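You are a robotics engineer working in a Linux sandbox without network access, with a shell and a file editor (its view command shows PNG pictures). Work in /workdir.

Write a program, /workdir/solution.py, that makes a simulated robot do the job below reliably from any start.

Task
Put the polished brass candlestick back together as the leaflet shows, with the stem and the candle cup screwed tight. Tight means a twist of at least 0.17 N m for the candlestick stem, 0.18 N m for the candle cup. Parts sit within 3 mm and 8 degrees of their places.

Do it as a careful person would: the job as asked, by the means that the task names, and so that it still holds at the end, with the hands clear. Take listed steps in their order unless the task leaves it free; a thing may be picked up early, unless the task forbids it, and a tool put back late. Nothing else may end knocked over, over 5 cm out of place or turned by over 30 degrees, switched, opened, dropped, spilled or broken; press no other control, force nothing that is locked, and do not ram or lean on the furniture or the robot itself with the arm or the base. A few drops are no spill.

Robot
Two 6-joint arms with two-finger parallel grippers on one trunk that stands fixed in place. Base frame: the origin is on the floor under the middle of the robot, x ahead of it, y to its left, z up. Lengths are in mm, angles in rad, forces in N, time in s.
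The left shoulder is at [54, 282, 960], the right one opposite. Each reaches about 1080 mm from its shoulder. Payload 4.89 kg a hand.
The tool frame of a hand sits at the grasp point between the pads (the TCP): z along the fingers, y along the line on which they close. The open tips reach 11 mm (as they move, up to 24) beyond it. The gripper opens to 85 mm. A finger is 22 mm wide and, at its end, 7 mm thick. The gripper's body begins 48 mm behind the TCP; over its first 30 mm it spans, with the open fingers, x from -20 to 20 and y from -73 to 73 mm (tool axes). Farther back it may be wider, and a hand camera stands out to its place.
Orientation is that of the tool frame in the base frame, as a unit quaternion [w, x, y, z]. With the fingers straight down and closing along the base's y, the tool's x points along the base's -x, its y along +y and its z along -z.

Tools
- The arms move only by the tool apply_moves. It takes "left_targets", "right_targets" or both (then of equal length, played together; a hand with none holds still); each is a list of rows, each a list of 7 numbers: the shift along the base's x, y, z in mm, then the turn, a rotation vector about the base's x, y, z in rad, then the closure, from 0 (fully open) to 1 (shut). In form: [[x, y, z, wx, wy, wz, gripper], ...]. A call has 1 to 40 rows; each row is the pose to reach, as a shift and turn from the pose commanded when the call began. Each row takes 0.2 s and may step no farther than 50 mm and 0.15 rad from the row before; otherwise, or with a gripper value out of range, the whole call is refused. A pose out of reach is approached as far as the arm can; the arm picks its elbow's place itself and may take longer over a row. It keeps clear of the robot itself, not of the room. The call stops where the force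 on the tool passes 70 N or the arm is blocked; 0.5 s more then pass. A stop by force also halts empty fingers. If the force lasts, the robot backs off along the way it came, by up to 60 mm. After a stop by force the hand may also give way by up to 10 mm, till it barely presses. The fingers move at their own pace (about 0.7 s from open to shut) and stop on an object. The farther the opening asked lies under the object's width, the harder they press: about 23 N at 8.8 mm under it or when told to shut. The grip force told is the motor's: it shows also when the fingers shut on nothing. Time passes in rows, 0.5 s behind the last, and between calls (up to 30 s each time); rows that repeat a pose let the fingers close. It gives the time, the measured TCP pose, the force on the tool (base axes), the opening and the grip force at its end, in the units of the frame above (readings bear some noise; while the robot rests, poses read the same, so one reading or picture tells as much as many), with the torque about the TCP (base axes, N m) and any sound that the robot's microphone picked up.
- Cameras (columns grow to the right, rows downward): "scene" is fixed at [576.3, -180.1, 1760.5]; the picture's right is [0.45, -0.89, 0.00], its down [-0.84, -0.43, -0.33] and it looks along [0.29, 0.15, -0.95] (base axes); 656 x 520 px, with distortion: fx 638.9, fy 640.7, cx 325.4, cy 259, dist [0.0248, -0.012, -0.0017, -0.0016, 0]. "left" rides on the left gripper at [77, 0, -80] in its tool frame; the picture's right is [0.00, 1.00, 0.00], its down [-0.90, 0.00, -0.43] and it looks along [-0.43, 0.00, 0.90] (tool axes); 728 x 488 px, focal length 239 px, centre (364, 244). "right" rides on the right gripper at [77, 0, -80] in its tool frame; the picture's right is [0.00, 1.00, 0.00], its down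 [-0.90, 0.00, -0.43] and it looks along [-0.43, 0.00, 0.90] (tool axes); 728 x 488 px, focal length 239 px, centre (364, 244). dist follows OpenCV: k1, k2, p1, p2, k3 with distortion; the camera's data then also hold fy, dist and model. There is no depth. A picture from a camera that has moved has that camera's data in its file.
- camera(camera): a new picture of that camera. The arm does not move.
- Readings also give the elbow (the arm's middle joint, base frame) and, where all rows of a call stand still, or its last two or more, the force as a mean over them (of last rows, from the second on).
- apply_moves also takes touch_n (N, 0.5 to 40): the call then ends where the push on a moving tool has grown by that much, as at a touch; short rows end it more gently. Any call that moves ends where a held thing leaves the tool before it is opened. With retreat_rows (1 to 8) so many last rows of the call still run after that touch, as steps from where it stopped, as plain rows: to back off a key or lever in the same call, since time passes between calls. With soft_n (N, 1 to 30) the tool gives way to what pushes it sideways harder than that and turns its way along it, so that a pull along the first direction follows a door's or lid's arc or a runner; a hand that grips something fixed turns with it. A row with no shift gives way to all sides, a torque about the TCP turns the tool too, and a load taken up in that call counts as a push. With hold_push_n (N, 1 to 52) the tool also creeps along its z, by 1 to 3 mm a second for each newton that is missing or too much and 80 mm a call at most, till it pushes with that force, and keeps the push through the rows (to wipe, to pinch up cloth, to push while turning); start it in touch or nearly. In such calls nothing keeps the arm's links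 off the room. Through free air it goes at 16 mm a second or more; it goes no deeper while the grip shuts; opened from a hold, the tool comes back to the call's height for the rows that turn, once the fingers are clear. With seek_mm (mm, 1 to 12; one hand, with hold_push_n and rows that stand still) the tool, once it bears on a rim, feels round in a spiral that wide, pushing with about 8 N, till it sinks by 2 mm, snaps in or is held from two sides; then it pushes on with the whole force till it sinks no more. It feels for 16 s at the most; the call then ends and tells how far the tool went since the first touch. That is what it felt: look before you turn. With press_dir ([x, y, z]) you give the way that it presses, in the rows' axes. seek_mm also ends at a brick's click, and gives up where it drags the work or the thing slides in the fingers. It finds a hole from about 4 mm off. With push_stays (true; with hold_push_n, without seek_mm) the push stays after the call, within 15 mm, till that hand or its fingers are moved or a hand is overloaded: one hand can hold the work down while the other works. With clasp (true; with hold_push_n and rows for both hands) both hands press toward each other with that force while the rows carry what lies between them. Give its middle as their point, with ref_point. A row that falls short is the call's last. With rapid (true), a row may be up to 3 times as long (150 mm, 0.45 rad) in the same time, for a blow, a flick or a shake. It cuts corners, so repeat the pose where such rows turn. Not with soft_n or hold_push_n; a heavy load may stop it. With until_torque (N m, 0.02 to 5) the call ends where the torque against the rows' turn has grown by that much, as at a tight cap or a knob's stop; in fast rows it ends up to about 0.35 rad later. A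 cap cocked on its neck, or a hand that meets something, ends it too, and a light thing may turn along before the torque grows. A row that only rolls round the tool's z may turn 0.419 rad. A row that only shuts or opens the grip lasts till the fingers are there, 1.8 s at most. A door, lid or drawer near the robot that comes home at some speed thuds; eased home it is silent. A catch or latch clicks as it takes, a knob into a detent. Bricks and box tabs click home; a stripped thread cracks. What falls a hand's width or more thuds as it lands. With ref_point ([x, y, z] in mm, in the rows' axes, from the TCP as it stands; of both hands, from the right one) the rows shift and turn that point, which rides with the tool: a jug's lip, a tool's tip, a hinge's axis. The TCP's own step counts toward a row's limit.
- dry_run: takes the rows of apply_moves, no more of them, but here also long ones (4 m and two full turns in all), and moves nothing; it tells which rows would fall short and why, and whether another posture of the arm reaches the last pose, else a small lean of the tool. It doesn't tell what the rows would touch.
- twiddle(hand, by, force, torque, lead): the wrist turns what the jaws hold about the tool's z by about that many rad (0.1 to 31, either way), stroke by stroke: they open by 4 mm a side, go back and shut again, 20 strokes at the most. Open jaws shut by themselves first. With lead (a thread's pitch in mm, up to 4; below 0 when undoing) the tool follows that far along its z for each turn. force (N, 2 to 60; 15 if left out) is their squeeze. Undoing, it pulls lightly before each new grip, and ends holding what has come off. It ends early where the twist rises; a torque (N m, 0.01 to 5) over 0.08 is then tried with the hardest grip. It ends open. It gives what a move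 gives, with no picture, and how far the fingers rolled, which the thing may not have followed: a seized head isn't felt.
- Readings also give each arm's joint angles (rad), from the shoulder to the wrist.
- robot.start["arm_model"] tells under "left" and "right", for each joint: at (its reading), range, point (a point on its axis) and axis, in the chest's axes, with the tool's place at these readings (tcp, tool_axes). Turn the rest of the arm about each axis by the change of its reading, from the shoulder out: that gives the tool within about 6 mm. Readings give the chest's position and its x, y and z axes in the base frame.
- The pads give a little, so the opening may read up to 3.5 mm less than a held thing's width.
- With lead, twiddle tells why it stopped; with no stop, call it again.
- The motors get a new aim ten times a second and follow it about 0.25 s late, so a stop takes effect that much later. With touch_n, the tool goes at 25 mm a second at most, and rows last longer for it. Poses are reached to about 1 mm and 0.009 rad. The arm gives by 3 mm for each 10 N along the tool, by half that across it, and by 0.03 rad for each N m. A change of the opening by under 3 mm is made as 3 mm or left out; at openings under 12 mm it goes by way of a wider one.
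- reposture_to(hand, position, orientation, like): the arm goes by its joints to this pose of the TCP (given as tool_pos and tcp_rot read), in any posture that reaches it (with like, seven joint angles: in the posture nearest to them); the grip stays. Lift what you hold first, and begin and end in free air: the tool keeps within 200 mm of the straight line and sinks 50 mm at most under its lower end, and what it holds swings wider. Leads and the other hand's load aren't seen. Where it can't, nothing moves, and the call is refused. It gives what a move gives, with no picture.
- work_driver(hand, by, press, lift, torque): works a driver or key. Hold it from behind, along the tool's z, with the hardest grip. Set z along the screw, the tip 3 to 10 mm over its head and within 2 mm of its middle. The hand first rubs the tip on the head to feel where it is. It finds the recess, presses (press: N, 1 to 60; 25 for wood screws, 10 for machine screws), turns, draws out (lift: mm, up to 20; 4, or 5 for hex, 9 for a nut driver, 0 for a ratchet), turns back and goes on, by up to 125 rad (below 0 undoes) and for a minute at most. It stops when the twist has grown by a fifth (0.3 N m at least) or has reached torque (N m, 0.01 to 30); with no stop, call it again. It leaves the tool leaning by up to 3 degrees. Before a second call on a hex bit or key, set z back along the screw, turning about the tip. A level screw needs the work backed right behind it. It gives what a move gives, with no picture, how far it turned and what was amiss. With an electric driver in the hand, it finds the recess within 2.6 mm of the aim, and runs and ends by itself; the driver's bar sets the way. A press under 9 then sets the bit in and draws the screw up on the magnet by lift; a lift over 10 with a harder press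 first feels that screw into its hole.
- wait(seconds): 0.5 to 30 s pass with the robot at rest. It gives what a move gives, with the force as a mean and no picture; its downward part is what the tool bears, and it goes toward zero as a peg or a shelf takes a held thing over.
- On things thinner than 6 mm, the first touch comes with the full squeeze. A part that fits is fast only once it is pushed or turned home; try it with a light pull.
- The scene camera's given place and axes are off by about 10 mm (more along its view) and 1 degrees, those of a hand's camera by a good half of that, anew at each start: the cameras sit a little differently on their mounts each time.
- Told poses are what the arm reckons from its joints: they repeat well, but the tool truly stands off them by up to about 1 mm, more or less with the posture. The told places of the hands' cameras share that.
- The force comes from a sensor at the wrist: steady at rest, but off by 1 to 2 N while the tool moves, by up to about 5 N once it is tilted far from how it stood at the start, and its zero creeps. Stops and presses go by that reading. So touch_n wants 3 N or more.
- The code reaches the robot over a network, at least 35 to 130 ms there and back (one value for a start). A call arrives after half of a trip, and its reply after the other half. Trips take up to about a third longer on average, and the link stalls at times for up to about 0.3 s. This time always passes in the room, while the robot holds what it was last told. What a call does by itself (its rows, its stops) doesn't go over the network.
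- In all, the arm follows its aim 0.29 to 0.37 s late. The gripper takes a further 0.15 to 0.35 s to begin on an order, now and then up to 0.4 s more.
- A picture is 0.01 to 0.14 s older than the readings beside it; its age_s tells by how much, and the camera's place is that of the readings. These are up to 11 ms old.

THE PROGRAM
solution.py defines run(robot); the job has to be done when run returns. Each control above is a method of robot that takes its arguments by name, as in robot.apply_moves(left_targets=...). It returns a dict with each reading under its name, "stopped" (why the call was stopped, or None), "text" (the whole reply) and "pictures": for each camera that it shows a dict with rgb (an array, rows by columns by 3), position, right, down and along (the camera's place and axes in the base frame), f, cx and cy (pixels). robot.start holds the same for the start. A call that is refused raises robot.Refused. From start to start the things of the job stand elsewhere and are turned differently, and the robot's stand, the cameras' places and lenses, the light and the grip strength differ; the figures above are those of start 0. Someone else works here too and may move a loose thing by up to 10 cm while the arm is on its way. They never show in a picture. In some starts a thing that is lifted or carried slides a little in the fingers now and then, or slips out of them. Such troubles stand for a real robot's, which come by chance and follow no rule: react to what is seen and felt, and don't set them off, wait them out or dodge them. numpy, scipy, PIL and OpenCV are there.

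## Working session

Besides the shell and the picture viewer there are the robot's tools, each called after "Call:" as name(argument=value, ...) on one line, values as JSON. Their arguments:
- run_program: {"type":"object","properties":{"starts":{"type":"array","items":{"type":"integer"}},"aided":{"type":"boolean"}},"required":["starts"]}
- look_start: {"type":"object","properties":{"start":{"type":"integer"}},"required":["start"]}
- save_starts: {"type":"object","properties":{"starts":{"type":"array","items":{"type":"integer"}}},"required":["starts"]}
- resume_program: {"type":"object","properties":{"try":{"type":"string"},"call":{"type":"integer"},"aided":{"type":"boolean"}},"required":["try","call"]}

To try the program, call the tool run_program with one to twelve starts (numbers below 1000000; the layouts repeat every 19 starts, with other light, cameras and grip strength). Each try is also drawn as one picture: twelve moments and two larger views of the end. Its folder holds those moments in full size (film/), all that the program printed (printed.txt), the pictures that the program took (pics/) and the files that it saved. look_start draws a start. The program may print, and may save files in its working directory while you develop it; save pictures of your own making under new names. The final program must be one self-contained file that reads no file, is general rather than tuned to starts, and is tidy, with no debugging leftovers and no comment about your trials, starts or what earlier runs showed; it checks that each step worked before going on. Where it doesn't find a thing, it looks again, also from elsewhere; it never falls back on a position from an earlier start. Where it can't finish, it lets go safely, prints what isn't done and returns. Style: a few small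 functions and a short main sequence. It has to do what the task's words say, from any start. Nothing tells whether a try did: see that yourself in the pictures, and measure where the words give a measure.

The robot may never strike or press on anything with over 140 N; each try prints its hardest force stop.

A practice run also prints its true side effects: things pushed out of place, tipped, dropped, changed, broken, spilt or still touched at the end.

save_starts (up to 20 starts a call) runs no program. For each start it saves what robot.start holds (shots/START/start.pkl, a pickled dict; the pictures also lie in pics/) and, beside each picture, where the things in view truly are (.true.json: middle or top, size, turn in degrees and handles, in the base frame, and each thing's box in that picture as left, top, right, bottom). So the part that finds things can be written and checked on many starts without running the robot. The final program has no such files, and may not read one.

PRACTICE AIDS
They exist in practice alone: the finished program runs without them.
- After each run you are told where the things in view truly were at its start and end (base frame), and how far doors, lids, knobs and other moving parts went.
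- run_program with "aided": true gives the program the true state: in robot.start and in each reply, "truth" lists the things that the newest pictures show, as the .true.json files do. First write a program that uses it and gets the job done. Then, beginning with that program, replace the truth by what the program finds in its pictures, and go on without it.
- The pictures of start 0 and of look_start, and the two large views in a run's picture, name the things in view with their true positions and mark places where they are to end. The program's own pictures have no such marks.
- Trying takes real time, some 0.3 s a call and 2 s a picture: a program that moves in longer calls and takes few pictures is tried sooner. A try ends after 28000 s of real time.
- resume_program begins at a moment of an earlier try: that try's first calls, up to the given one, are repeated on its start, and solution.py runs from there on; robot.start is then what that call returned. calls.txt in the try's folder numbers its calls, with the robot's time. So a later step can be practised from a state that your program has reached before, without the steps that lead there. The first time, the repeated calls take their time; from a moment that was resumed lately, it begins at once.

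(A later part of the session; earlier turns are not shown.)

Call:
run_program(starts=[0,7,4,3,10,17,15,9], aided=true)

```text
start 0: the program ran to its end; ended at 792 s after 308 calls; force stops 0; side effects: none; picture: runs/014_start0/film.png
truly, at the start (base frame, mm): candlestick foot middle [803.0, -89.0, 771.0], turned 121.0 degrees; lotus collar middle [847.0, 82.0, 754.0], turned -129.0 degrees; screen bracket middle [835.0, -313.0, 760.0], turned 86.0 degrees; drip pan middle [731.0, 163.0, 751.0], turned 161.0 degrees; altar candle middle [945.0, 135.0, 790.0], turned -87.0 degrees; butterfly screen middle [898.0, -349.0, 804.0], turned -88.0 degrees; candlestick stem middle [940.0, 245.0, 799.0], turned -87.0 degrees; candle cup middle [815.0, -477.0, 765.0], turned 30.0 degrees; second candlestick board middle [842.0, -351.0, 753.0], turned -88.0 degrees; first candlestick board middle [882.0, 202.0, 750.0], turned -87.0 degrees
truly, at the end (base frame, mm): candlestick foot middle [767.0, -55.0, 771.0], turned 120.0 degrees; lotus collar middle [768.0, -55.0, 786.0], turned -130.0 degrees; screen bracket middle [787.0, -55.0, 879.0], turned -91.0 degrees; drip pan middle [768.0, -55.0, 886.0], turned 154.0 degrees; altar candle middle [767.0, -55.0, 942.0], turned -87.0 degrees; butterfly screen middle [813.0, -56.0, 927.0], turned -95.0 degrees; candlestick stem middle [767.0, -55.0, 843.0], turned -95.0 degrees; candle cup middle [767.0, -55.0, 902.0], turned 10.0 degrees; second candlestick board middle [838.0, -351.0, 753.0], turned -88.0 degrees; first candlestick board middle [882.0, 202.0, 750.0], turned -87.0 degrees
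bracket: the right hand stopped in row 5 (right hand): the held thing left the tool; the commanded pose is now the measured one
candle: the candle has not gone down

start 7: the program did not end by itself; ended at 459 s after 173 calls; force stops 0; side effects: none; picture: runs/014_start7/film.png
truly, at the start (base frame, mm): candlestick foot middle [874.0, -193.0, 771.0], turned 117.0 degrees; lotus collar middle [760.0, 106.0, 754.0], turned 132.0 degrees; screen bracket middle [770.0, -422.0, 760.0], turned -2.0 degrees; drip pan middle [788.0, 280.0, 753.0], turned 134.0 degrees; altar candle middle [869.0, 137.0, 790.0], turned -96.0 degrees; butterfly screen middle [832.0, -448.0, 804.0], turned -84.0 degrees; candlestick stem middle [880.0, 247.0, 799.0], turned -96.0 degrees; candle cup middle [719.0, -554.0, 765.0], turned 166.0 degrees; second candlestick board middle [776.0, -454.0, 753.0], turned -84.0 degrees; first candlestick board middle [816.0, 213.0, 750.0], turned -96.0 degrees
truly, at the end (base frame, mm): candlestick foot middle [767.0, -53.0, 771.0], turned 103.0 degrees; lotus collar middle [768.0, -54.0, 786.0], turned 126.0 degrees; screen bracket middle [788.0, -54.0, 878.0], turned -93.0 degrees; drip pan middle [788.0, 280.0, 753.0], turned 134.0 degrees; altar candle middle [869.0, 137.0, 790.0], turned -96.0 degrees; butterfly screen middle [832.0, -448.0, 804.0], turned -84.0 degrees; candlestick stem middle [767.0, -53.0, 843.0], turned -112.0 degrees; candle cup middle [719.0, -554.0, 765.0], turned 166.0 degrees; first candlestick board middle [816.0, 213.0, 750.0], turned -96.0 degrees; second candlestick board middle [776.0, -454.0, 753.0], turned -84.0 degrees; candlestick leaflet middle [1109.0, -196.0, 873.0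], turned -84.0 degrees
foot: the foot is no longer where it was

start 4: the program ran to its end; ended at 914 s after 389 calls; force stops 0; side effects: none; picture: runs/014_start4/film.png
truly, at the start (base frame, mm): candlestick foot middle [809.0, -100.0, 771.0], turned -55.0 degrees; lotus collar middle [948.0, 46.0, 754.0], turned 11.0 degrees; screen bracket middle [763.0, -400.0, 760.0], turned 177.0 degrees; drip pan middle [723.0, 147.0, 753.0], turned 163.0 degrees; altar candle middle [901.0, 105.0, 790.0], turned -85.0 degrees; butterfly screen middle [853.0, -445.0, 804.0], turned -94.0 degrees; candlestick stem middle [891.0, 214.0, 799.0], turned -85.0 degrees; candle cup middle [863.0, -538.0, 765.0], turned 25.0 degrees; first candlestick board middle [835.0, 169.0, 750.0], turned -85.0 degrees; second candlestick board middle [796.0, -441.0, 753.0], turned -94.0 degrees
truly, at the end (base frame, mm): candlestick foot middle [760.0, -67.0, 771.0], turned -59.0 degrees; lotus collar middle [760.0, -67.0, 786.0], turned -20.0 degrees; screen bracket middle [779.0, -67.0, 879.0], turned -92.0 degrees; drip pan middle [760.0, -67.0, 886.0], turned 155.0 degrees; altar candle middle [760.0, -66.0, 942.0], turned -86.0 degrees; butterfly screen middle [746.0, -535.0, 750.0], turned 26.0 degrees; candlestick stem middle [760.0, -67.0, 843.0], turned -97.0 degrees; candle cup middle [760.0, -67.0, 902.0], turned -58.0 degrees; second candlestick board middle [796.0, -440.0, 753.0], turned -94.0 degrees; first candlestick board middle [835.0, 169.0, 750.0], turned -85.0 degrees
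screen: the screen does not go on
screen: no grip fits the screen where it is
screen: no grip fits the screen where it is
screen: no grip fits the screen where it is
screen: no grip fits the screen where it is
screen: no grip fits the screen where it is
screen: no grip fits the screen where it is
Stopped: the screen could not be put in its place. Not done: screen

start 3: the program ran to its end; ended at 1557 s after 718 calls; force stops 0; side effects: none; picture: runs/014_start3/film.png
truly, at the start (base frame, mm): candlestick foot middle [839.0, 88.0, 771.0], turned 141.0 degrees; lotus collar middle [784.0, 504.0, 754.0], turned -140.0 degrees; screen bracket middle [820.0, -341.0, 760.0], turned 110.0 degrees; drip pan middle [655.0, 262.0, 751.0], turned -30.0 degrees; altar candle middle [874.0, 298.0, 790.0], turned -98.0 degrees; butterfly screen middle [850.0, -249.0, 804.0], turned -79.0 degrees; candlestick stem middle [890.0, 406.0, 799.0], turned -98.0 degrees; candle cup middle [731.0, -374.0, 765.0], turned 166.0 degrees; first candlestick board middle [825.0, 376.0, 750.0], turned -98.0 degrees; second candlestick board middle [795.0, -260.0, 753.0], turned -79.0 degrees
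truly, at the end (base frame, mm): candlestick foot middle [742.0, 26.0, 771.0], turned 137.0 degrees; lotus collar middle [743.0, 26.0, 786.0], turned -136.0 degrees; screen bracket middle [761.0, 26.0, 879.0], turned -90.0 degrees; drip pan middle [742.0, 26.0, 886.0], turned -39.0 degrees; altar candle middle [742.0, 26.0, 942.0], turned -99.0 degrees; butterfly screen middle [924.0, -255.0, 750.0], turned -145.0 degrees; candlestick stem middle [742.0, 26.0, 843.0], turned -115.0 degrees; candle cup middle [742.0, 26.0, 902.0], turned 143.0 degrees; second candlestick board middle [796.0, -259.0, 753.0], turned -79.0 degrees; first candlestick board middle [825.0, 376.0, 750.0], turned -98.0 degrees
pan: the left hand stopped in row 5 (left hand): the held thing left the tool; the commanded pose is now the measured one
pan: the left hand stopped in row 5 (left hand): the held thing left the tool; the commanded pose is now the measured one
screen: the screen does not go on
screen: the screen does not go on
screen: the screen does not go on
screen: the screen does not go on
screen: the screen does not go on
screen: no grip fits the screen where it is
screen: no grip fits the screen where it is
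Stopped: the screen could not be put in its place. Not done: screen

start 10: the program ran to its end; ended at 708 s after 266 calls; force stops 0; side effects: none; picture: runs/014_start10/film.png
truly, at the start (base frame, mm): candlestick foot middle [670.0, -32.0, 771.0], turned 161.0 degrees; lotus collar middle [629.0, 398.0, 754.0], turned 91.0 degrees; screen bracket middle [693.0, -430.0, 760.0], turned -128.0 degrees; drip pan middle [644.0, 138.0, 752.0], turned 85.0 degrees; altar candle middle [765.0, 184.0, 790.0], turned -102.0 degrees; butterfly screen middle [743.0, -344.0, 804.0], turned -85.0 degrees; candlestick stem middle [787.0, 292.0, 799.0], turned -102.0 degrees; candle cup middle [654.0, -328.0, 765.0], turned -105.0 degrees; first candlestick board middle [721.0, 265.0, 750.0], turned -102.0 degrees; second candlestick board middle [687.0, -350.0, 753.0], turned -85.0 degrees
truly, at the end (base frame, mm): candlestick foot middle [669.0, -32.0, 771.0], turned 152.0 degrees; lotus collar middle [670.0, -33.0, 786.0], turned 75.0 degrees; screen bracket middle [688.0, -31.0, 879.0], turned -85.0 degrees; drip pan middle [669.0, -32.0, 886.0], turned 92.0 degrees; altar candle middle [669.0, -32.0, 942.0], turned -106.0 degrees; butterfly screen middle [714.0, -28.0, 927.0], turned -87.0 degrees; candlestick stem middle [669.0, -32.0, 843.0], turned -129.0 degrees; candle cup middle [669.0, -32.0, 902.0], turned -131.0 degrees; second candlestick board middle [687.0, -350.0, 753.0], turned -85.0 degrees; first candlestick board middle [719.0, 260.0, 750.0], turned -102.0 degrees
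stem: the left hand stopped in row 4 (left hand): the held thing left the tool; the commanded pose is now the measured one

start 17: the program ran to its end; ended at 1222 s after 569 calls; force stops 0; side effects: none; picture: runs/014_start17/film.png
truly, at the start (base frame, mm): candlestick foot middle [818.0, 35.0, 771.0], turned 34.0 degrees; lotus collar middle [669.0, 289.0, 753.0], turned -141.0 degrees; screen bracket middle [784.0, -251.0, 760.0], turned -155.0 degrees; drip pan middle [775.0, 321.0, 753.0], turned -61.0 degrees; altar candle middle [870.0, 225.0, 790.0], turned -95.0 degrees; butterfly screen middle [841.0, -310.0, 804.0], turned -90.0 degrees; candlestick stem middle [879.0, 334.0, 799.0], turned -95.0 degrees; candle cup middle [727.0, -304.0, 765.0], turned -108.0 degrees; first candlestick board middle [816.0, 299.0, 750.0], turned -95.0 degrees; second candlestick board middle [785.0, -310.0, 753.0], turned -90.0 degrees
truly, at the end (base frame, mm): candlestick foot middle [760.0, 2.0, 771.0], turned 39.0 degrees; lotus collar middle [760.0, 1.0, 786.0], turned -163.0 degrees; screen bracket middle [779.0, 0.0, 879.0], turned -94.0 degrees; drip pan middle [760.0, 1.0, 886.0], turned -64.0 degrees; altar candle middle [759.0, 1.0, 942.0], turned -92.0 degrees; butterfly screen middle [856.0, -307.0, 804.0], turned -89.0 degrees; candlestick stem middle [760.0, 2.0, 843.0], turned -116.0 degrees; candle cup middle [760.0, 2.0, 902.0], turned -128.0 degrees; second candlestick board middle [791.0, -310.0, 753.0], turned -89.0 degrees; first candlestick board middle [816.0, 299.0, 750.0], turned -95.0 degrees
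screen: the screen does not go on
screen: the right hand has no free way
screen: the screen cannot be brought over its seat
screen: the right hand has no free way
screen: the screen cannot be brought over its seat
screen: the screen does not go on
screen: the right hand has no free way
Stopped: the screen could not be put in its place. Not done: screen

start 15: the program ran to its end; ended at 1148 s after 465 calls; force stops 0; side effects: none; picture: runs/014_start15/film.png
truly, at the start (base frame, mm): candlestick foot middle [772.0, -119.0, 771.0], turned -84.0 degrees; lotus collar middle [782.0, 41.0, 754.0], turned 23.0 degrees; screen bracket middle [745.0, -477.0, 760.0], turned 126.0 degrees; drip pan middle [713.0, 300.0, 753.0], turned 96.0 degrees; altar candle middle [868.0, 96.0, 790.0], turned -88.0 degrees; butterfly screen middle [834.0, -472.0, 804.0], turned -98.0 degrees; candlestick stem middle [865.0, 206.0, 799.0], turned -88.0 degrees; candle cup middle [784.0, -412.0, 765.0], turned -36.0 degrees; first candlestick board middle [806.0, 164.0, 750.0], turned -88.0 degrees; second candlestick board middle [777.0, -465.0, 753.0], turned -98.0 degrees
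truly, at the end (base frame, mm): candlestick foot middle [733.0, -98.0, 771.0], turned -79.0 degrees; lotus collar middle [734.0, -99.0, 786.0], turned 23.0 degrees; screen bracket middle [753.0, -97.0, 879.0], turned -88.0 degrees; drip pan middle [734.0, -98.0, 886.0], turned 126.0 degrees; altar candle middle [733.0, -98.0, 942.0], turned -89.0 degrees; butterfly screen middle [778.0, -96.0, 927.0], turned -91.0 degrees; candlestick stem middle [733.0, -98.0, 843.0], turned -96.0 degrees; candle cup middle [733.0, -98.0, 902.0], turned -45.0 degrees; second candlestick board middle [778.0, -466.0, 753.0], turned -98.0 degrees; first candlestick board middle [806.0, 164.0, 750.0], turned -88.0 degrees
bracket: the fingers did not close on the bracket
bracket: the bracket does not go on
screen: the screen does not go on

start 9: the program ran to its end; ended at 678 s after 236 calls; force stops 0; side effects: none; picture: runs/014_start9/film.png
truly, at the start (base frame, mm): candlestick foot middle [848.0, 105.0, 771.0], turned 14.0 degrees; lotus collar middle [694.0, 477.0, 754.0], turned 16.0 degrees; screen bracket middle [730.0, -175.0, 760.0], turned -90.0 degrees; drip pan middle [664.0, 384.0, 753.0], turned -136.0 degrees; altar candle middle [865.0, 292.0, 790.0], turned -91.0 degrees; butterfly screen middle [857.0, -245.0, 804.0], turned -90.0 degrees; candlestick stem middle [866.0, 402.0, 799.0], turned -91.0 degrees; candle cup middle [722.0, -249.0, 765.0], turned 142.0 degrees; first candlestick board middle [805.0, 362.0, 750.0], turned -91.0 degrees; second candlestick board middle [800.0, -245.0, 753.0], turned -90.0 degrees
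truly, at the end (base frame, mm): candlestick foot middle [741.0, 27.0, 771.0], turned 5.0 degrees; lotus collar middle [742.0, 26.0, 786.0], turned 5.0 degrees; screen bracket middle [760.0, 27.0, 879.0], turned -90.0 degrees; drip pan middle [741.0, 27.0, 886.0], turned -141.0 degrees; altar candle middle [741.0, 27.0, 942.0], turned -92.0 degrees; butterfly screen middle [786.0, 27.0, 927.0], turned -93.0 degrees; candlestick stem middle [741.0, 27.0, 843.0], turned -110.0 degrees; candle cup middle [741.0, 27.0, 902.0], turned 79.0 degrees; first candlestick board middle [805.0, 362.0, 750.0], turned -91.0 degrees; second candlestick board middle [800.0, -245.0, 753.0], turned -90.0 degrees
```

```bash
cd /workdir; tail -3 runs/014_start7/calls.txt; ls runs/014_start7; for i in 4 17; do echo == $i; grep -A42 -m1 "seen candle" runs/014_start$i/dbg.txt | grep -v "stack\|stop "| cut -c1-140; done
```

```text
171 458.8 s apply_moves
172 458.8 s camera
173 458.9 s camera
calls.txt
film
film.png
pics
printed.txt
solution.py
== 4
204   seen candle <759.7 -66.2 899.1 y0 t0.2> 0.51 [0.21 0.11 0.72 0.23 0.02 0] ERR[-0.3 -0.4 -0.5] t0 y4
204   bracket <759.5 -61.5 866.4 y-9 t0.1> 0.64 ERR[0.1 2.4 -0.6] t0 y-2
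204 plan screen right 10.64 3 27 <849.0 -444.3 850.1 y86 t4.2>
207  look screen <857.2 -444.4 747.2 y-4 t4.3> 0.72 0.72 ERR[0.9 0.6 -0.8] t4 y-4
209  look screen <857.4 -444.0 747.1 y-4 t4.5> 0.72 0.69 ERR[1.0 0.8 -0.9] t4 y-4
212  width 2.70 [-0.8, -0.5, -0.5]
218   load screen <804.6 -70.5 935.4 y-9 t0.5> 0.67 [0.93 -2.5 -0.28 -0.49 -0.67 0.27] ERR[0.4 -1.1 -1.5] t1 y-9
221   load screen <804.3 -68.1 905.0 y-9 t0.6> 0.64 [-1.28 1.5 0.08 0.14 0.77 -0.12] ERR[-0.2 0.2 -1.9] t1 y-9
222   at entry [0.02 0.02 0.23 -0.2 -0.06 0.26]
223   rest [0.08 0.38 18.9 0.2 0.06 -0.26] [1.0, 0.1, 1.3]
226   load screen <805.0 -69.4 914.7 y-9 t0.3> 0.65 [0.43 -0.54 0.33 -0.38 -0.22 0.16] ERR[-0.1 -0.1 -1.2] t0 y-9
229   load screen <804.7 -68.9 905.1 y-9 t0.3> 0.64 [-0.44 0.11 -0.2 0.32 0.27 -0.24] ERR[-0.0 -0.0 -1.8] t0 y-9
230   at entry [0.41 -0.02 -0.32 -0.22 -0.18 -0.14]
231   rest [0.02 0.16 18.7 0.14 0.1 0.14] [0.6, 0.0, 0.0]
234   load screen <805.2 -69.0 914.7 y-9 t0.2> 0.65 [0.58 -0.44 -0.1 -0.02 -0.28 -0.13] ERR[0.2 -0.2 -2.2] t0 y-9
237   load screen <804.9 -69.0 905.5 y-9 t0.4> 0.64 [-0.28 0.6 0.21 0.02 0.05 0.19] ERR[0.0 0.4 -1.3] t0 y-9
238   at entry [-0.38 0.08 0.19 -0.04 0.37 0.12]
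239   rest [0.28 0.12 18.8 0.04 -0.37 -0.12] [0.8, 0.6, 0.7]
242   load screen <807.1 -70.5 914.6 y-9 t1.4> 0.66 [1.93 -1.67 0.07 -0.32 -0.97 0.02] ERR[0.8 -1.2 -1.3] t0 y-9
245   load screen <804.4 -68.3 905.0 y-9 t0.5> 0.64 [-0.19 0.3 -0.05 0.09 0.04 -0.02] ERR[0.9 -1.5 -1.9] t2 y-9
246   at entry [0.22 0.58 -0.23 0.16 -0.08 0.03]
247   rest [-0.02 -0.58 19.9 -0.16 0.08 -0.03] [0.3, 0.0, 0.5]
248 TROUBLE the screen does not go on
263   seen screen <801.5 -68.8 874.8 y-3 t4.4> 0.19 [-3.39 0.18 4.96 -0.82 4.26 6.07] ERR[59.6 467.3 180.8] t91 y116
285  find foot [0.64 0.13 0.3 0.29 0.14] <759.3 -65.8 739.6 y0 t0.0> 0.64 ERR[-0.7 1.2 -0.4] t0 y31
285  find screen [0.24 0.14 0.13 0.14 0.24] <1047.1 -311.9 740.0 y-104 t0.0> 0.24 ERR[301.1 223.1 46.1] t91 y116
285  find screen [0.67 0.3 0.31 0.31 0.24] <721.6 -484.3 748.9 y-64 t90.0> 0.66 ERR[0.0 0.1 -1.1] t91 y116
285 TROUBLE no grip fits the screen where it is
305  find foot [0.65 0.14 0.25 0.65 0.13] <759.2 -65.9 739.9 y0 t0.0> 0.65 ERR[-0.8 1.1 -0.1] t0 y31
== 17
204   seen candle <758.9 1.1 899.6 y0 t0.8> 0.52 [-1.23 -0.47 1.55 -0 0.83 0] ERR[0.5 0.1 -0.0] t0 y-2
204   bracket <759.9 5.2 866.1 y-8 t0.2> 0.64 ERR[0.6 1.3 -0.9] t0 y-4
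204 plan screen right 18.29 3 27 <837.6 -311.3 850.3 y91 t6.8>
207  look screen <844.8 -308.9 747.3 y0 t3.9> 0.69 0.69 ERR[0.1 0.5 -0.7] t4 y0
209  look screen <844.6 -308.8 747.2 y1 t3.8> 0.70 0.69 ERR[-0.1 0.6 -0.7] t4 y0
212  width 2.80 [0.4, -0.2, 1.3]
218   load screen <805.0 -2.5 934.4 y-8 t0.8> 0.68 [-0.44 -1.32 -0.24 -0.81 -0.07 0.07] ERR[0.2 0.2 -1.4] t0 y-8
221   load screen <805.5 -1.2 905.0 y-9 t0.5> 0.69 [-0.1 0.35 -0.12 0.52 -0.05 -0.05] ERR[-0.5 -0.7 -1.8] t0 y-8
222   at entry [0.06 0.76 0.53 0.21 -0.01 -0.07]
223   rest [-0.39 -0.11 18.6 -0.13 0.09 0.08] [-0.2, -0.8, 1.4]
226   load screen <804.9 -2.2 914.7 y-8 t0.6> 0.67 [-0.45 0.02 -0.08 -0.09 0.34 0.04] ERR[0.4 -0.9 -2.1] t0 y-8
229   load screen <805.4 -1.0 905.0 y-8 t0.7> 0.69 [0.33 0.17 0.14 0.2 -0.24 -0.04] ERR[-0.5 -0.6 -1.9] t0 y-8
230   at entry [-0.28 -0.17 -0.51 -0.2 0.23 -0.06]
231   rest [-0.15 0.43 18.7 0.28 -0.16 0.07] [-0.3, -0.4, 1.1]
234   load screen <805.5 -2.0 914.5 y-8 t0.5> 0.67 [-0.09 -0.11 -0.08 -0.21 0.17 0.03] ERR[-0.1 -0.7 -1.4] t0 y-8
237   load screen <805.3 -1.9 905.3 y-8 t0.1> 0.69 [0.16 0.11 -0.02 -0.08 -0.14 -0.01] ERR[0.3 -0.8 -1.6] t0 y-8
238   at entry [-1.2 -0.21 0.31 0.18 0.25 0.4]
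239   rest [0.02 0.3 18.6 -0.02 -0.26 -0.4] [-0.7, -0.6, 1.2]
242   load screen <805.4 -1.9 914.4 y-9 t0.1> 0.67 [-0.14 -0.15 -0.1 0.29 0.05 0.02] ERR[0.4 -1.0 -1.5] t0 y-8
245   load screen <805.7 -1.5 905.2 y-8 t0.3> 0.69 [0.22 0.13 0.12 0.01 -0.1 -0.03] ERR[-0.0 -0.5 -1.7] t0 y-8
246   at entry [-0.71 -0.01 -0.24 -0.12 0.32 -0.08]
247   rest [0.03 0.31 18.7 0.28 -0.33 0.08] [-0.2, -0.5, 1.1]
248 TROUBLE the screen does not go on
263   seen screen <804.0 1.1 890.7 y-5 t3.2> 0.16 [-1.35 2.72 20.8 2.26 2.11 3.23] ERR[-33.7 308.9 142.8] t5 y1
285  find foot [0.66 0.66 0.27 0.66 0.66] <759.2 1.4 740.3 y0 t0.0> 0.66 ERR[-0.8 -0.6 0.3] t0 y129
285  find screen [0.68 0.21 0.22 0.19 0.31] <846.0 -309.8 747.6 y-179 t6.2> 0.65 ERR[0.0 -0.1 -0.6] t5 y1
285 plan screen right 13.22 3 27 <835.0 -310.3 850.0 y91 t6.2>
287  look screen <846.6 -310.2 747.3 y-180 t6.2> 0.70 0.70 ERR[0.6 -0.3 -0.8] t5 y1
289  look screen <846.6 -309.7 747.4 y-179 t6.2> 0.68 0.65 ERR[0.6 0.0 -0.8] t5 y1
```

```bash
cd /workdir && cat runs/014_start7/printed.txt; free -m | head -2; dmesg 2>/dev/null | tail -3; for i in 0 3 10 15; do echo == $i; grep -v "stack\|stop .*force on\|find" runs/014_start$i/dbg.txt | grep -B5 -A3 TROUBLE | grep -v screen | cut -c1-135 | head -42; done
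```

```text
foot: the foot is no longer where it was
               total        used        free      shared  buff/cache   available
Mem:            3984         353        3655          13         197        3630
== 0
 96  look bracket <855.0 -314.9 746.9 y176 t0.4> 0.69 0.69 ERR[0.3 -0.4 -0.9] t0 y176
 98  look bracket <855.3 -315.0 747.2 y176 t0.3> 0.71 0.71 ERR[0.4 -0.4 -0.9] t0 y176
101  at grip [0.22 0.52 0.08 0.02 0 0.2] [0.4, 0.6, 0.1]
102  width 21.20 [0.0, 0.1, 0.2]
103    stop right stopped in row 5 (right hand): the held thing left the tool; the commanded pose is now the [850 -314 806] [0.8, 0.7, 
103 TROUBLE the right hand stopped in row 5 (right hand): the held thing left the tool; the commanded pose is now the measured one
116   seen bracket <769.0 -54.5 875.3 y3 t3.8> 0.21 [0.58 0.49 9.41 -0.27 -3.77 -0.95] ERR[-48.1 262.6 128.6] t0 y183
138 plan bracket right 67.23 23 47 <851.1 -314.5 775.4 y-12 t15.0>
140  look bracket <855.8 -315.5 747.0 y-177 t0.5> 0.67 0.67 ERR[-0.0 -0.4 -1.0] t0 y183
--
242   load candle <768.8 -55.0 932.9 y-0 t0.5> 0.80 [0.35 -0.04 -0.23 -0.16 -0.09 -0.28] ERR[1.4 0.2 -0.7] t0 y3
243   at entry [0.01 -0.33 0.4 0.1 -0.23 0.2]
244   rest [0.02 -0.21 0.51 -0.14 0.12 -0.09] [0.7, 0.0, 0.4]
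250   seen candle <769.1 -53.6 900.6 y-0 t2.9> 0.61 [1.01 1.19 2.26 2.37 -1.7 -0.02] ERR[0.8 -0.4 0.9] t0 y3
250   bracket <768.1 -51.4 865.8 y-6 t0.2> 0.65 ERR[0.9 1.6 -1.2] t0 y-1
250 TROUBLE the candle has not gone down
260   seen candle <768.8 -55.2 899.9 y0 t1.1> 0.62 [0.29 -0.35 1.87 -0.47 -0.99 -0] ERR[1.0 0.1 0.2] t0 y3
260   bracket <767.8 -51.8 865.6 y-5 t0.3> 0.66 ERR[0.6 1.4 -1.4] t0 y-1
== 3
121  look pan <655.9 263.2 744.7 y-0 t12.4> 0.53 0.53 ERR[-0.3 1.0 -0.9] t13 y60
123  look pan <656.1 263.0 745.6 y0 t13.6> 0.56 0.56 ERR[-0.2 0.8 -0.0] t13 y60
126  at grip [-0.46 -0.32 -0.05 0.02 0.14 0.14] [0.0, -0.7, 1.1]
127  width 57.60 [-0.6, -0.9, 0.8]
129    stop left stopped in row 5 (left hand): the held thing left the tool; the commanded pose is now the  [622 259 920] [0.1, -0.8, 0
129 TROUBLE the left hand stopped in row 5 (left hand): the held thing left the tool; the commanded pose is now the measured one
140   seen pan <743.2 25.8 879.8 y-0 t1.3> 0.24 [0.41 -0.83 -0.73 -0.55 1.12 0] ERR[108.3 -234.1 140.3] t0 y49
162 plan pan left 3.36 57 81 <634.8 260.5 761.1 y-30 t0.0>
164  look pan <635.1 260.2 739.8 y0 t0.4> 0.58 0.58 ERR[0.0 0.2 0.3] t0 y49
166  look pan <634.9 260.4 740.0 y-0 t0.2> 0.59 0.58 ERR[-0.1 0.4 0.5] t0 y49
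169  at grip [-0.14 0.24 0.66 0.35 -0.01 0.13] [-0.2, -0.1, 0.4]
170  width 57.60 [-0.4, -0.2, 0.8]
172    stop left stopped in row 5 (left hand): the held thing left the tool; the commanded pose is now the  [634 260 916] [-0.1, -0.2, 
172 TROUBLE the left hand stopped in row 5 (left hand): the held thing left the tool; the commanded pose is now the measured one
183   seen pan <742.8 26.1 880.0 y-0 t1.7> 0.24 [0.49 -0.59 -1.22 -0.95 1.37 0] ERR[108.9 -230.8 140.5] t0 y50
205 plan pan left 3.41 57 81 <633.6 257.9 760.8 y-30 t0.0>
207  look pan <633.8 257.2 739.4 y0 t0.6> 0.58 0.58 ERR[-0.2 0.2 -0.1] t0 y50
--
325   rest [-0.28 0.21 18.8 0.14 0.08 -0.03] [-0.1, -0.7, 0.1]
332   at entry [0.44 -0.26 -0.32 -0.09 -0.14 -0.17]
333   rest [-0.64 -0.04 19.4 0.09 0.14 0.17] [0.1, -0.4, 2.0]
--
405   rest [-0.45 -0.75 19.1 -0.25 -0.1 -0.05] [0.3, -0.2, 1.3]
412   at entry [1.19 0.41 0.12 0.2 -0.02 -0.17]
413   rest [-0.46 0.46 19.2 0.29 0 0.16] [0.3, -0.4, 0.6]
--
486   rest [-0.53 -0.06 19.4 -0.06 -0.01 0.15] [0.3, 0.9, 2.2]
493   at entry [0.78 0.34 -0.01 0.27 0.25 -0]
494   rest [-0.42 -0.49 19.1 -0.19 -0.17 0] [0.2, 0.7, 1.2]
--
567   rest [-0.71 0.25 19.1 0.09 0.33 0.07] [0.8, 0.1, 1.5]
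574   at entry [-0.65 -0.06 0.03 -0.14 0.24 -0.13]
575   rest [-0.54 0.17 19.1 0.15 -0.07 0.13] [1.3, 0.2, 1.8]
--
648   rest [0.34 0.2 19.6 0.09 0.13 0.14] [1.1, 0.7, 1.6]
655   at entry [0.14 0.26 -0.39 0.14 -0.29 0.1]
656   rest [-0.28 -0.41 19.2 -0.05 0.36 -0.1] [1.1, 0.2, 1.4]
== 10
 43 plan stem left 2.71 23 47 <786.8 292.8 812.6 y-30 t0.0>
 46  look stem <787.1 293.1 748.0 y0 t0.4> 0.69 0.69 ERR[0.3 0.8 0.0] t0 y-12
 48  look stem <787.2 293.1 748.2 y0 t0.4> 0.71 0.70 ERR[0.4 0.8 0.2] t0 y-12
 51  width 22.80 [-0.2, 0.4, 0.1]
 53    stop left stopped in row 4 (left hand): the held thing left the tool; the commanded pose is now the  [787 292 954] [0.4, -0.2, -
 53 TROUBLE the left hand stopped in row 4 (left hand): the held thing left the tool; the commanded pose is now the measured one
 63   seen stem <670.8 -32.1 794.4 y0 t0.3> 0.25 [0.07 -0.48 3.31 0.26 0.07 0] ERR[-117.1 -324.3 46.4] t0 y-16
 85 plan stem left 2.70 23 47 <787.8 293.1 812.4 y-30 t0.0>
 87  look stem <787.5 293.2 747.8 y0 t0.6> 0.69 0.69 ERR[-0.2 0.8 -0.2] t0 y-16
== 15
101 plan bracket right 36.59 7.40 31.40 <735.2 -484.8 776.5 y-145 t15.0>
105  look bracket <760.8 -465.8 747.9 y-144 t0.3> 0.62 0.62 ERR[-0.3 -0.4 -0.0] t0 y216
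107  look bracket <761.0 -465.9 747.8 y-144 t0.1> 0.65 0.66 ERR[-0.0 -0.6 -0.2] t0 y216
110  at grip [-0.29 -0.03 -0.19 0.11 -0 -0.29] [-0.1, -0.8, -1.0]
111  width 18.40 [0.0, -0.8, -1.4]
111 TROUBLE the fingers did not close on the bracket
135 plan bracket right 71.98 23 47 <761.3 -466.5 774.6 y-99 t0.0>
137  look bracket <761.3 -465.9 747.6 y-144 t0.6> 0.54 0.54 ERR[0.2 -0.5 -0.3] t0 y216
139  look bracket <761.2 -466.3 747.6 y-144 t1.1> 0.60 0.63 ERR[0.1 -0.6 -0.3] t0 y216
--
170   rest [0.16 0.12 28.6 0.35 -0.12 -0.01] [0.4, -0.7, -0.5]
173   load bracket <733.0 -98.3 919.2 y4 t0.2> 0.59 [0.06 -0.08 0.16 0.13 -0.1 0.01] ERR[0.9 -7.9 -1.8] t9 y23
176   load bracket <733.5 -97.8 909.3 y4 t0.5> 0.56 [-0.06 0.19 -0.34 -0.38 0.72 0.07] ERR[1.4 -7.3 -1.8] t10 y23
177   at entry [-0.04 0.45 0.12 0.08 -0.04 -0.08]
178   rest [0.14 -0.45 28.3 -0.08 0.04 0.08] [-0.1, -0.9, 0.2]
179 TROUBLE the bracket does not go on
197   seen bracket <733.8 -97.9 867.5 y2 t3.4> 0.26 [0.32 0.43 0.18 -0.21 -3.42 -2.23] ERR[4.9 386.8 120.6] t0 y234
219 plan bracket right 20.58 7.40 31.40 <744.4 -489.3 774.6 y-127 t0.0>
221  look bracket <759.6 -468.8 747.8 y-127 t0.3> 0.62 0.62 ERR[-0.2 -0.7 -0.1] t0 y234
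--
365   rest [-0.66 -0.4 19.6 -0.24 0.25 -0.04] [-0.5, 0.3, 1.0]
372   at entry [-0.05 -0.32 -0.26 -0.04 -0.2 -0.05]
373   rest [-0.31 -0.03 19.5 -0.04 0.12 0.05] [-0.3, 0.2, 1.5]
```

```bash
cd /workdir && cat build.sh && wc -l src/*.py dev/*.py && cat src/a_shapes.py src/b_parts.py
```

```text
#!/bin/sh
cd /workdir
if [ "$1" = final ]; then cat src/*.py | grep -v '# dbg$' > solution.py; else cat src/*.py dev/shim.py > solution.py; fi
python -c "import ast;ast.parse(open('solution.py').read())" && wc -l solution.py
  144 src/a_shapes.py
   86 src/b_parts.py
  129 src/c_vision.py
   65 src/d_find.py
   87 src/e_hand.py
  120 src/f_bench.py
  348 src/g_steps.py
   66 dev/base0.py
   20 dev/bundle.py
   85 dev/bundle2.py
   52 dev/cal0.py
   30 dev/cal1.py
    9 dev/calls.py
   17 dev/chk13.py
   26 dev/col.py
   31 dev/find1.py
   13 dev/find2.py
   10 dev/grip.py
   32 dev/grip2.py
   45 dev/grip3.py
   15 dev/kin.py
    5 dev/ld.py
   15 dev/mont.py
   12 dev/peg.py
   32 dev/rect.py
    8 dev/rect2.py
   43 dev/replay.py
   37 dev/shim.py
   14 dev/tr.py
   35 dev/viz.py
    7 dev/wood.py
 1638 total
from collections import namedtuple
from functools import lru_cache

import cv2
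import numpy as np
from scipy.spatial.transform import Rotation

inv, norm = np.linalg.inv, np.linalg.norm


# ---------------------------------------------------------------- geometry

def frame(position=(0, 0, 0), turn=(0, 0, 0)):
    """A pose as a 4 x 4 matrix, from a position and a rotation vector."""
    pose = np.eye(4)
    pose[:3, :3], pose[:3, 3] = Rotation.from_rotvec(turn).as_matrix(), position
    return pose


def downward(position, yaw=0, lean=0):
    """A tool pose with the fingers down. At yaw 0 the camera is on the robot's side and a lean points the tips away."""
    return frame(position, (0, 0, np.radians(yaw))) @ frame(turn=(0, np.radians(180 - lean), 0))


def raised(pose, height):
    return frame((0, 0, height)) @ pose


def carry(pose, points):
    return points @ pose[:3, :3].T + pose[:3, 3]


def turn_of(pose):
    return Rotation.from_matrix(pose[:3, :3]).as_rotvec()


def change_between(start, goal):
    """The shift and the turn that lead from one pose to another."""
    return np.r_[goal[:3, 3] - start[:3, 3], turn_of(goal @ inv(start))]


def part_way(start, goal, share):
    change = share * change_between(start, goal)
    return frame(start[:3, 3] + change[:3], change[3:]) @ frame(turn=turn_of(start))


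def unit(vectors):
    return vectors / (norm(vectors, axis=-1, keepdims=True) + 1e-9)


def between(a, b, gap):
    """Points spread from a to b, about gap apart."""
    count = int(norm(np.subtract(b, a)) / gap) + 1
    return np.add(a, np.multiply.outer((np.arange(count) + 0.5) / count, np.subtract(b, a)))


class Solid:
    """An anticlockwise outline, spun round z or, given a span, drawn out along the last of its axes."""

    def __init__(self, outline, span=None, axes=(0, 1, 2)):
        self.outline, self.span, self.axes = np.array(outline, float), span, list(axes)
        self.origin = self.outline.min(0) - 30
        mask = np.zeros((4 * (np.ptp(self.outline, axis=0) + 60)).astype(int)[::-1], np.uint8)
        cv2.fillPoly(mask, [np.int32(64 * (self.outline - self.origin))], 1, shift=4)
        self.field = (cv2.distanceTransform(1 - mask, cv2.DIST_L2, 5) - cv2.distanceTransform(mask, cv2.DIST_L2, 5)) / 4
        ends = span or np.arange(4) * np.pi / 2
        self.corners = np.concatenate([self.place(self.outline, end) for end in ends])
        self.middle = (self.corners.min(0) + self.corners.max(0)) / 2
        self.radius = norm(self.corners - self.middle, axis=1).max() + 0.5

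    def place(self, flat, third):
        """Points or directions of the outline's plane in space, at a depth or at an angle round z."""
        u, v, third = np.broadcast_arrays(flat[..., 0], flat[..., 1], third)
        if self.span:
            return np.stack([u, v, third], -1)[..., np.argsort(self.axes)]
        return np.stack([u * np.cos(third), u * np.sin(third), v], -1)

    def distance(self, points):
        """Roughly how far points lie outside; below zero within."""
        u, v, depth = np.moveaxis(points[..., self.axes], -1, 0)
        if not self.span:
            u, v = np.hypot(u, v), depth
        rows, columns = self.field.shape
        flat = self.field[np.clip(4 * (v - self.origin[1]) + 0.5, 0, rows - 1).astype(int),
                          np.clip(4 * (u - self.origin[0]) + 0.5, 0, columns - 1).astype(int)]
        return np.maximum(flat, np.maximum(self.span[0] - depth, depth - self.span[1])) if self.span else flat

    def seams(self):
        """Samples along the edges between facets: point, direction and the two facets' normals."""
        found = []
        following = np.roll(self.outline, -1, 0)
        along = unit(following - self.outline)
        normals = along[:, ::-1] * [1, -1]
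        for a, b, step, normal, before in zip(self.outline, following, along, normals, np.roll(normals, 1, 0)):
            side = between(a, b, 1.5)
            if self.span:
                up = self.place(np.zeros(2), 1)
                found.append((self.place(a, between(*self.span, 1.5)), up, self.place(before, 0), self.place(normal, 0)))
                found += [(self.place(side, end), self.place(step, 0), self.place(normal, 0), sign * up)
                          for end, sign in zip(self.span, (-1, 1))]
                continue
            if a[0] > 0:
                ring = between(0, 2 * np.pi, min(1.5 / a[0], 0.25))
                found.append((self.place(a, ring), self.place(np.array([1, 0]), ring + np.pi / 2),
                              self.place(before, ring), self.place(normal, ring)))
            if max(a[0], b[0]) > 0:
                ring = np.arange(40)[:, None] * np.pi / 20
                found.append((self.place(side, ring), self.place(step, ring),
                              self.place(normal, ring - np.pi / 40), self.place(normal, ring + np.pi / 40)))
        return np.concatenate([np.stack(np.broadcast_arrays(*seam), -2).reshape(-1, 4, 3) for seam in found])


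def box(x, y, z):
    return Solid([(x[0], y[0]), (x[1], y[0]), (x[1], y[1]), (x[0], y[1])], z)


def mirrored(half):
    return list(half) + [(-u, v) for u, v in half[::-1] if u]


def first_hit(bodies, eye, points):
    """How far from the eye the line through each point first meets one of the (part, pose) bodies."""
    hit = np.full(len(points), np.inf)
    for part, pose in bodies:
        start, rays = carry(inv(pose), eye), unit(points - eye) @ pose[:3, :3]
        for solid in part.solids:
            nearest = rays @ (solid.middle - start)
            chord = solid.radius ** 2 - norm(solid.middle - start) ** 2 + nearest ** 2
            near = np.flatnonzero((chord > 0) & (nearest > 0))
            reach = nearest[near, None] + np.sqrt(chord[near, None]) * np.linspace(-1, 1, 60)
            if len(near):
                inside = solid.distance(start + reach[..., None] * rays[near, None]) < 0
                hit[near] = np.minimum(hit[near], np.where(inside, reach, np.inf).min(1))
    return hit


def cloud(bodies):
    """Points spread over some (part, pose) bodies."""
    return np.concatenate([np.empty((0, 3)), *(carry(pose, part.sample) for part, pose in bodies)])


def gap(bodies, points):
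    """How near some points come to the (part, pose) bodies, up to 25 mm."""
    return min(part.distance(carry(inv(pose), points)).min(initial=25) for part, pose in bodies)


# ---------------------------------------------------------------- the parts and the gripper

class Part:
    """A rigid thing. Its origin is the middle of its underside, its z points up as it is to stand."""

    def __init__(self, name, solids, colour="brass", seams=()):
        self.name, self.solids, self.colour = name, solids, colour
        self.points, self.along, self.left, self.right = np.concatenate([*seams, *(s.seams() for s in solids)]).swapaxes(0, 1)
        self.sharp = (self.left * self.right).sum(1) < 0.88
        self.middle = (self.points.min(0) + self.points.max(0)) / 2
        self.sample = self.points[np.unique(self.points // 4, axis=0, return_index=True)[1]]
        self.round = not any(solid.span for solid in solids)

    def distance(self, points):
        return np.min([solid.distance(points) for solid in self.solids], 0)

    def stood(self, pose, level):
        """The pose, raised or lowered till the lowest point is on a level."""
        return raised(pose, level - carry(pose, self.points)[:, 2].min())

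    def top(self, pose):
        return carry(pose, self.points)[:, 2].max()


MOUNT = np.array([[0, -0.90259, -0.4305, 77], [1, 0, 0, 0], [0, -0.4305, 0.90259, -80], [0, 0, 0, 1]])
NODES = [corner for z in (19.1, 37.3, 55.5) for corner in ((8.5, z - 3.3), (10.6, z), (8.6, z + 3.5))]
WING = [(6, 0), (6, 51.3), (14.4, 45.3), (24.4, 40.8), (33.6, 43.6), (39, 53.5), (35.6, 65.8), (27.8, 71.2), (41, 75), (50.5, 87.5),
        (53.2, 103), (47.5, 112.3), (34.4, 111.8), (18.2, 103), (6, 91), (4.5, 97.7), (0, 100.7)]
FOOT = Part("foot", [Solid([(0, 0), (61.8, 0), (61.6, 4.5), (53.3, 10.6), (50.5, 13), (24, 21), (13, 32), (13, 40), (3.7, 40), (3.7, 60.3),
                            (2.8, 62), (0, 62)])])
COLLAR = Part("collar", [Solid([(4.1, 0), (21, 0), (23.2, 8.7), (14, 11.5), (4.1, 12)])])
STEM = Part("stem", [Solid([(0, 0), (11.2, 0), (11.2, 2.7), (8.6, 8.3), *NODES, (8.6, 69), (12, 73), (12, 75), (3.8, 75), (3.8, 100.3),
                            (2.8, 102), (0, 102)])])
BRACKET = Part("bracket", [Solid([(4.2, 0), (11.5, 0), (11.5, 13.8), (4.2, 13.8)]), box((10, 41), (-3.7, 3.7), (0, 8.8)),
                           box((40.8, 51.2), (-9.2, 9.2), (0, 24)), box((43.9, 48.1), (-6.3, 6.3), (20, 24))])
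PAN = Part("pan", [Solid([(4, 0), (27.4, 0), (29.1, 10.8), (26.3, 11), (26.1, 4), (4, 4)])])
CUP = Part("cup", [Solid([(0, 0), (11.5, 0), (11.3, 10.6), (13.5, 13), (15.3, 34), (12, 34), (10.9, 32), (10.8, 14), (0, 14)])])
CANDLE = Part("candle", [Solid([(0, 0), (10.1, 0), (10.1, 80), (0, 85)])], colour="wax")
SCREEN = Part("screen", [Solid(mirrored(WING), (-1.5, 1.5), (1, 2, 0))])
STANDS = {STEM: Part("peg", [box((-4, 4), (-4, 4), (0, 12))]),
          CANDLE: Part("holder", [Solid([(11, 0), (17, 0), (17, 12), (11, 12)])]),
          SCREEN: Part("holder and peg", [box((-9, 9), (-13, 13), (0, 18)), box((-135, -127), (-43, -35), (0, 7))])}
LIGHT_BOARD = Part("board under the screen", [box((-203, 83), (-135, 135), (-8, 0))])
WRIST = Part("camera and wrist", [box((38, 110), (-28, 28), (-130, -70)), box((-45, 45), (-45, 45), (-290, -150))])


@lru_cache(20)
def joined(*layers):
    """Round parts on one axis, each given with its height, as one part."""
    return Part("candlestick", [Solid(solid.outline + (0, height)) for part, height in layers for solid in part.solids])


def tip_of(width):
    """How far the finger tips reach beyond the TCP at an opening."""
    return np.sqrt(57.15 ** 2 - (width / 2 - 4.9) ** 2) - 32


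@lru_cache(100)
def gripper(width):
    """The fingers, their links and the gripper's body, in the tool frame."""
    y, z = width / 2, tip_of(width)
    pad = [(y, z), (y, z - 38), (y + 14, z - 38), (y + 13, z - 19), (y + 7, z)]
    links = [(y, z - 44), (6, -90), (52 + y / 2.3, -96), (y + 31, z - 53), (y + 24, z - 46), (y + 8, z - 39)]
    body = [(-38, -150), (38, -150), (38, -72), (14, -49), (-14, -49), (-38, -72)]
    fingers = [Solid(np.multiply(outline, (side, 1)), (-half, half), (1, 2, 0))
               for side in (1, -1) for outline, half in ((pad, 11), (links, 19))]
    return Part("gripper", [*fingers, Solid(body, (-38, 38), (0, 2, 1))])


def open_hand():
    """The straight stretches of the open gripper's outline, as its own camera sees it."""
    lines = np.array([
        [(-10.56, 42.66, -24), (-10.49, 42.67, 6)], [(-5.8, 42.73, 10.76), (6.1, 42.74, 10.78)],
        [(9.59, 43.74, 9.14), (9.92, 48, 8.96)], [(11.39, 48.73, 5), (11.26, 48.84, 0)],
        [(7.34, 55.53, -10), (7.56, 55.5, -21)], [(7.46, 62.2, -32.12), (7.58, 66.79, -33.89)],
        [(12.34, 73.25, -43.1), (12.38, 71.25, -58.75)], [(17.59, 35.87, -59.67), (17.77, 31.29, -64.99)],
        [(10.69, 7, -48.85), (10.86, 12, -48.86)]])
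    seams = []
    for a, b in [*lines, *lines[:, ::-1] * (1, -1, 1)]:
        points = between(a, b, 0.5)
        sight = unit(MOUNT[:3, 3] - points)
        outward = np.cross(sight, unit(b - a))
        seams.append(np.stack(np.broadcast_arrays(points, unit(b - a), outward + sight, outward - sight), 1))
    return Part("gripper", [], "black", seams)
```

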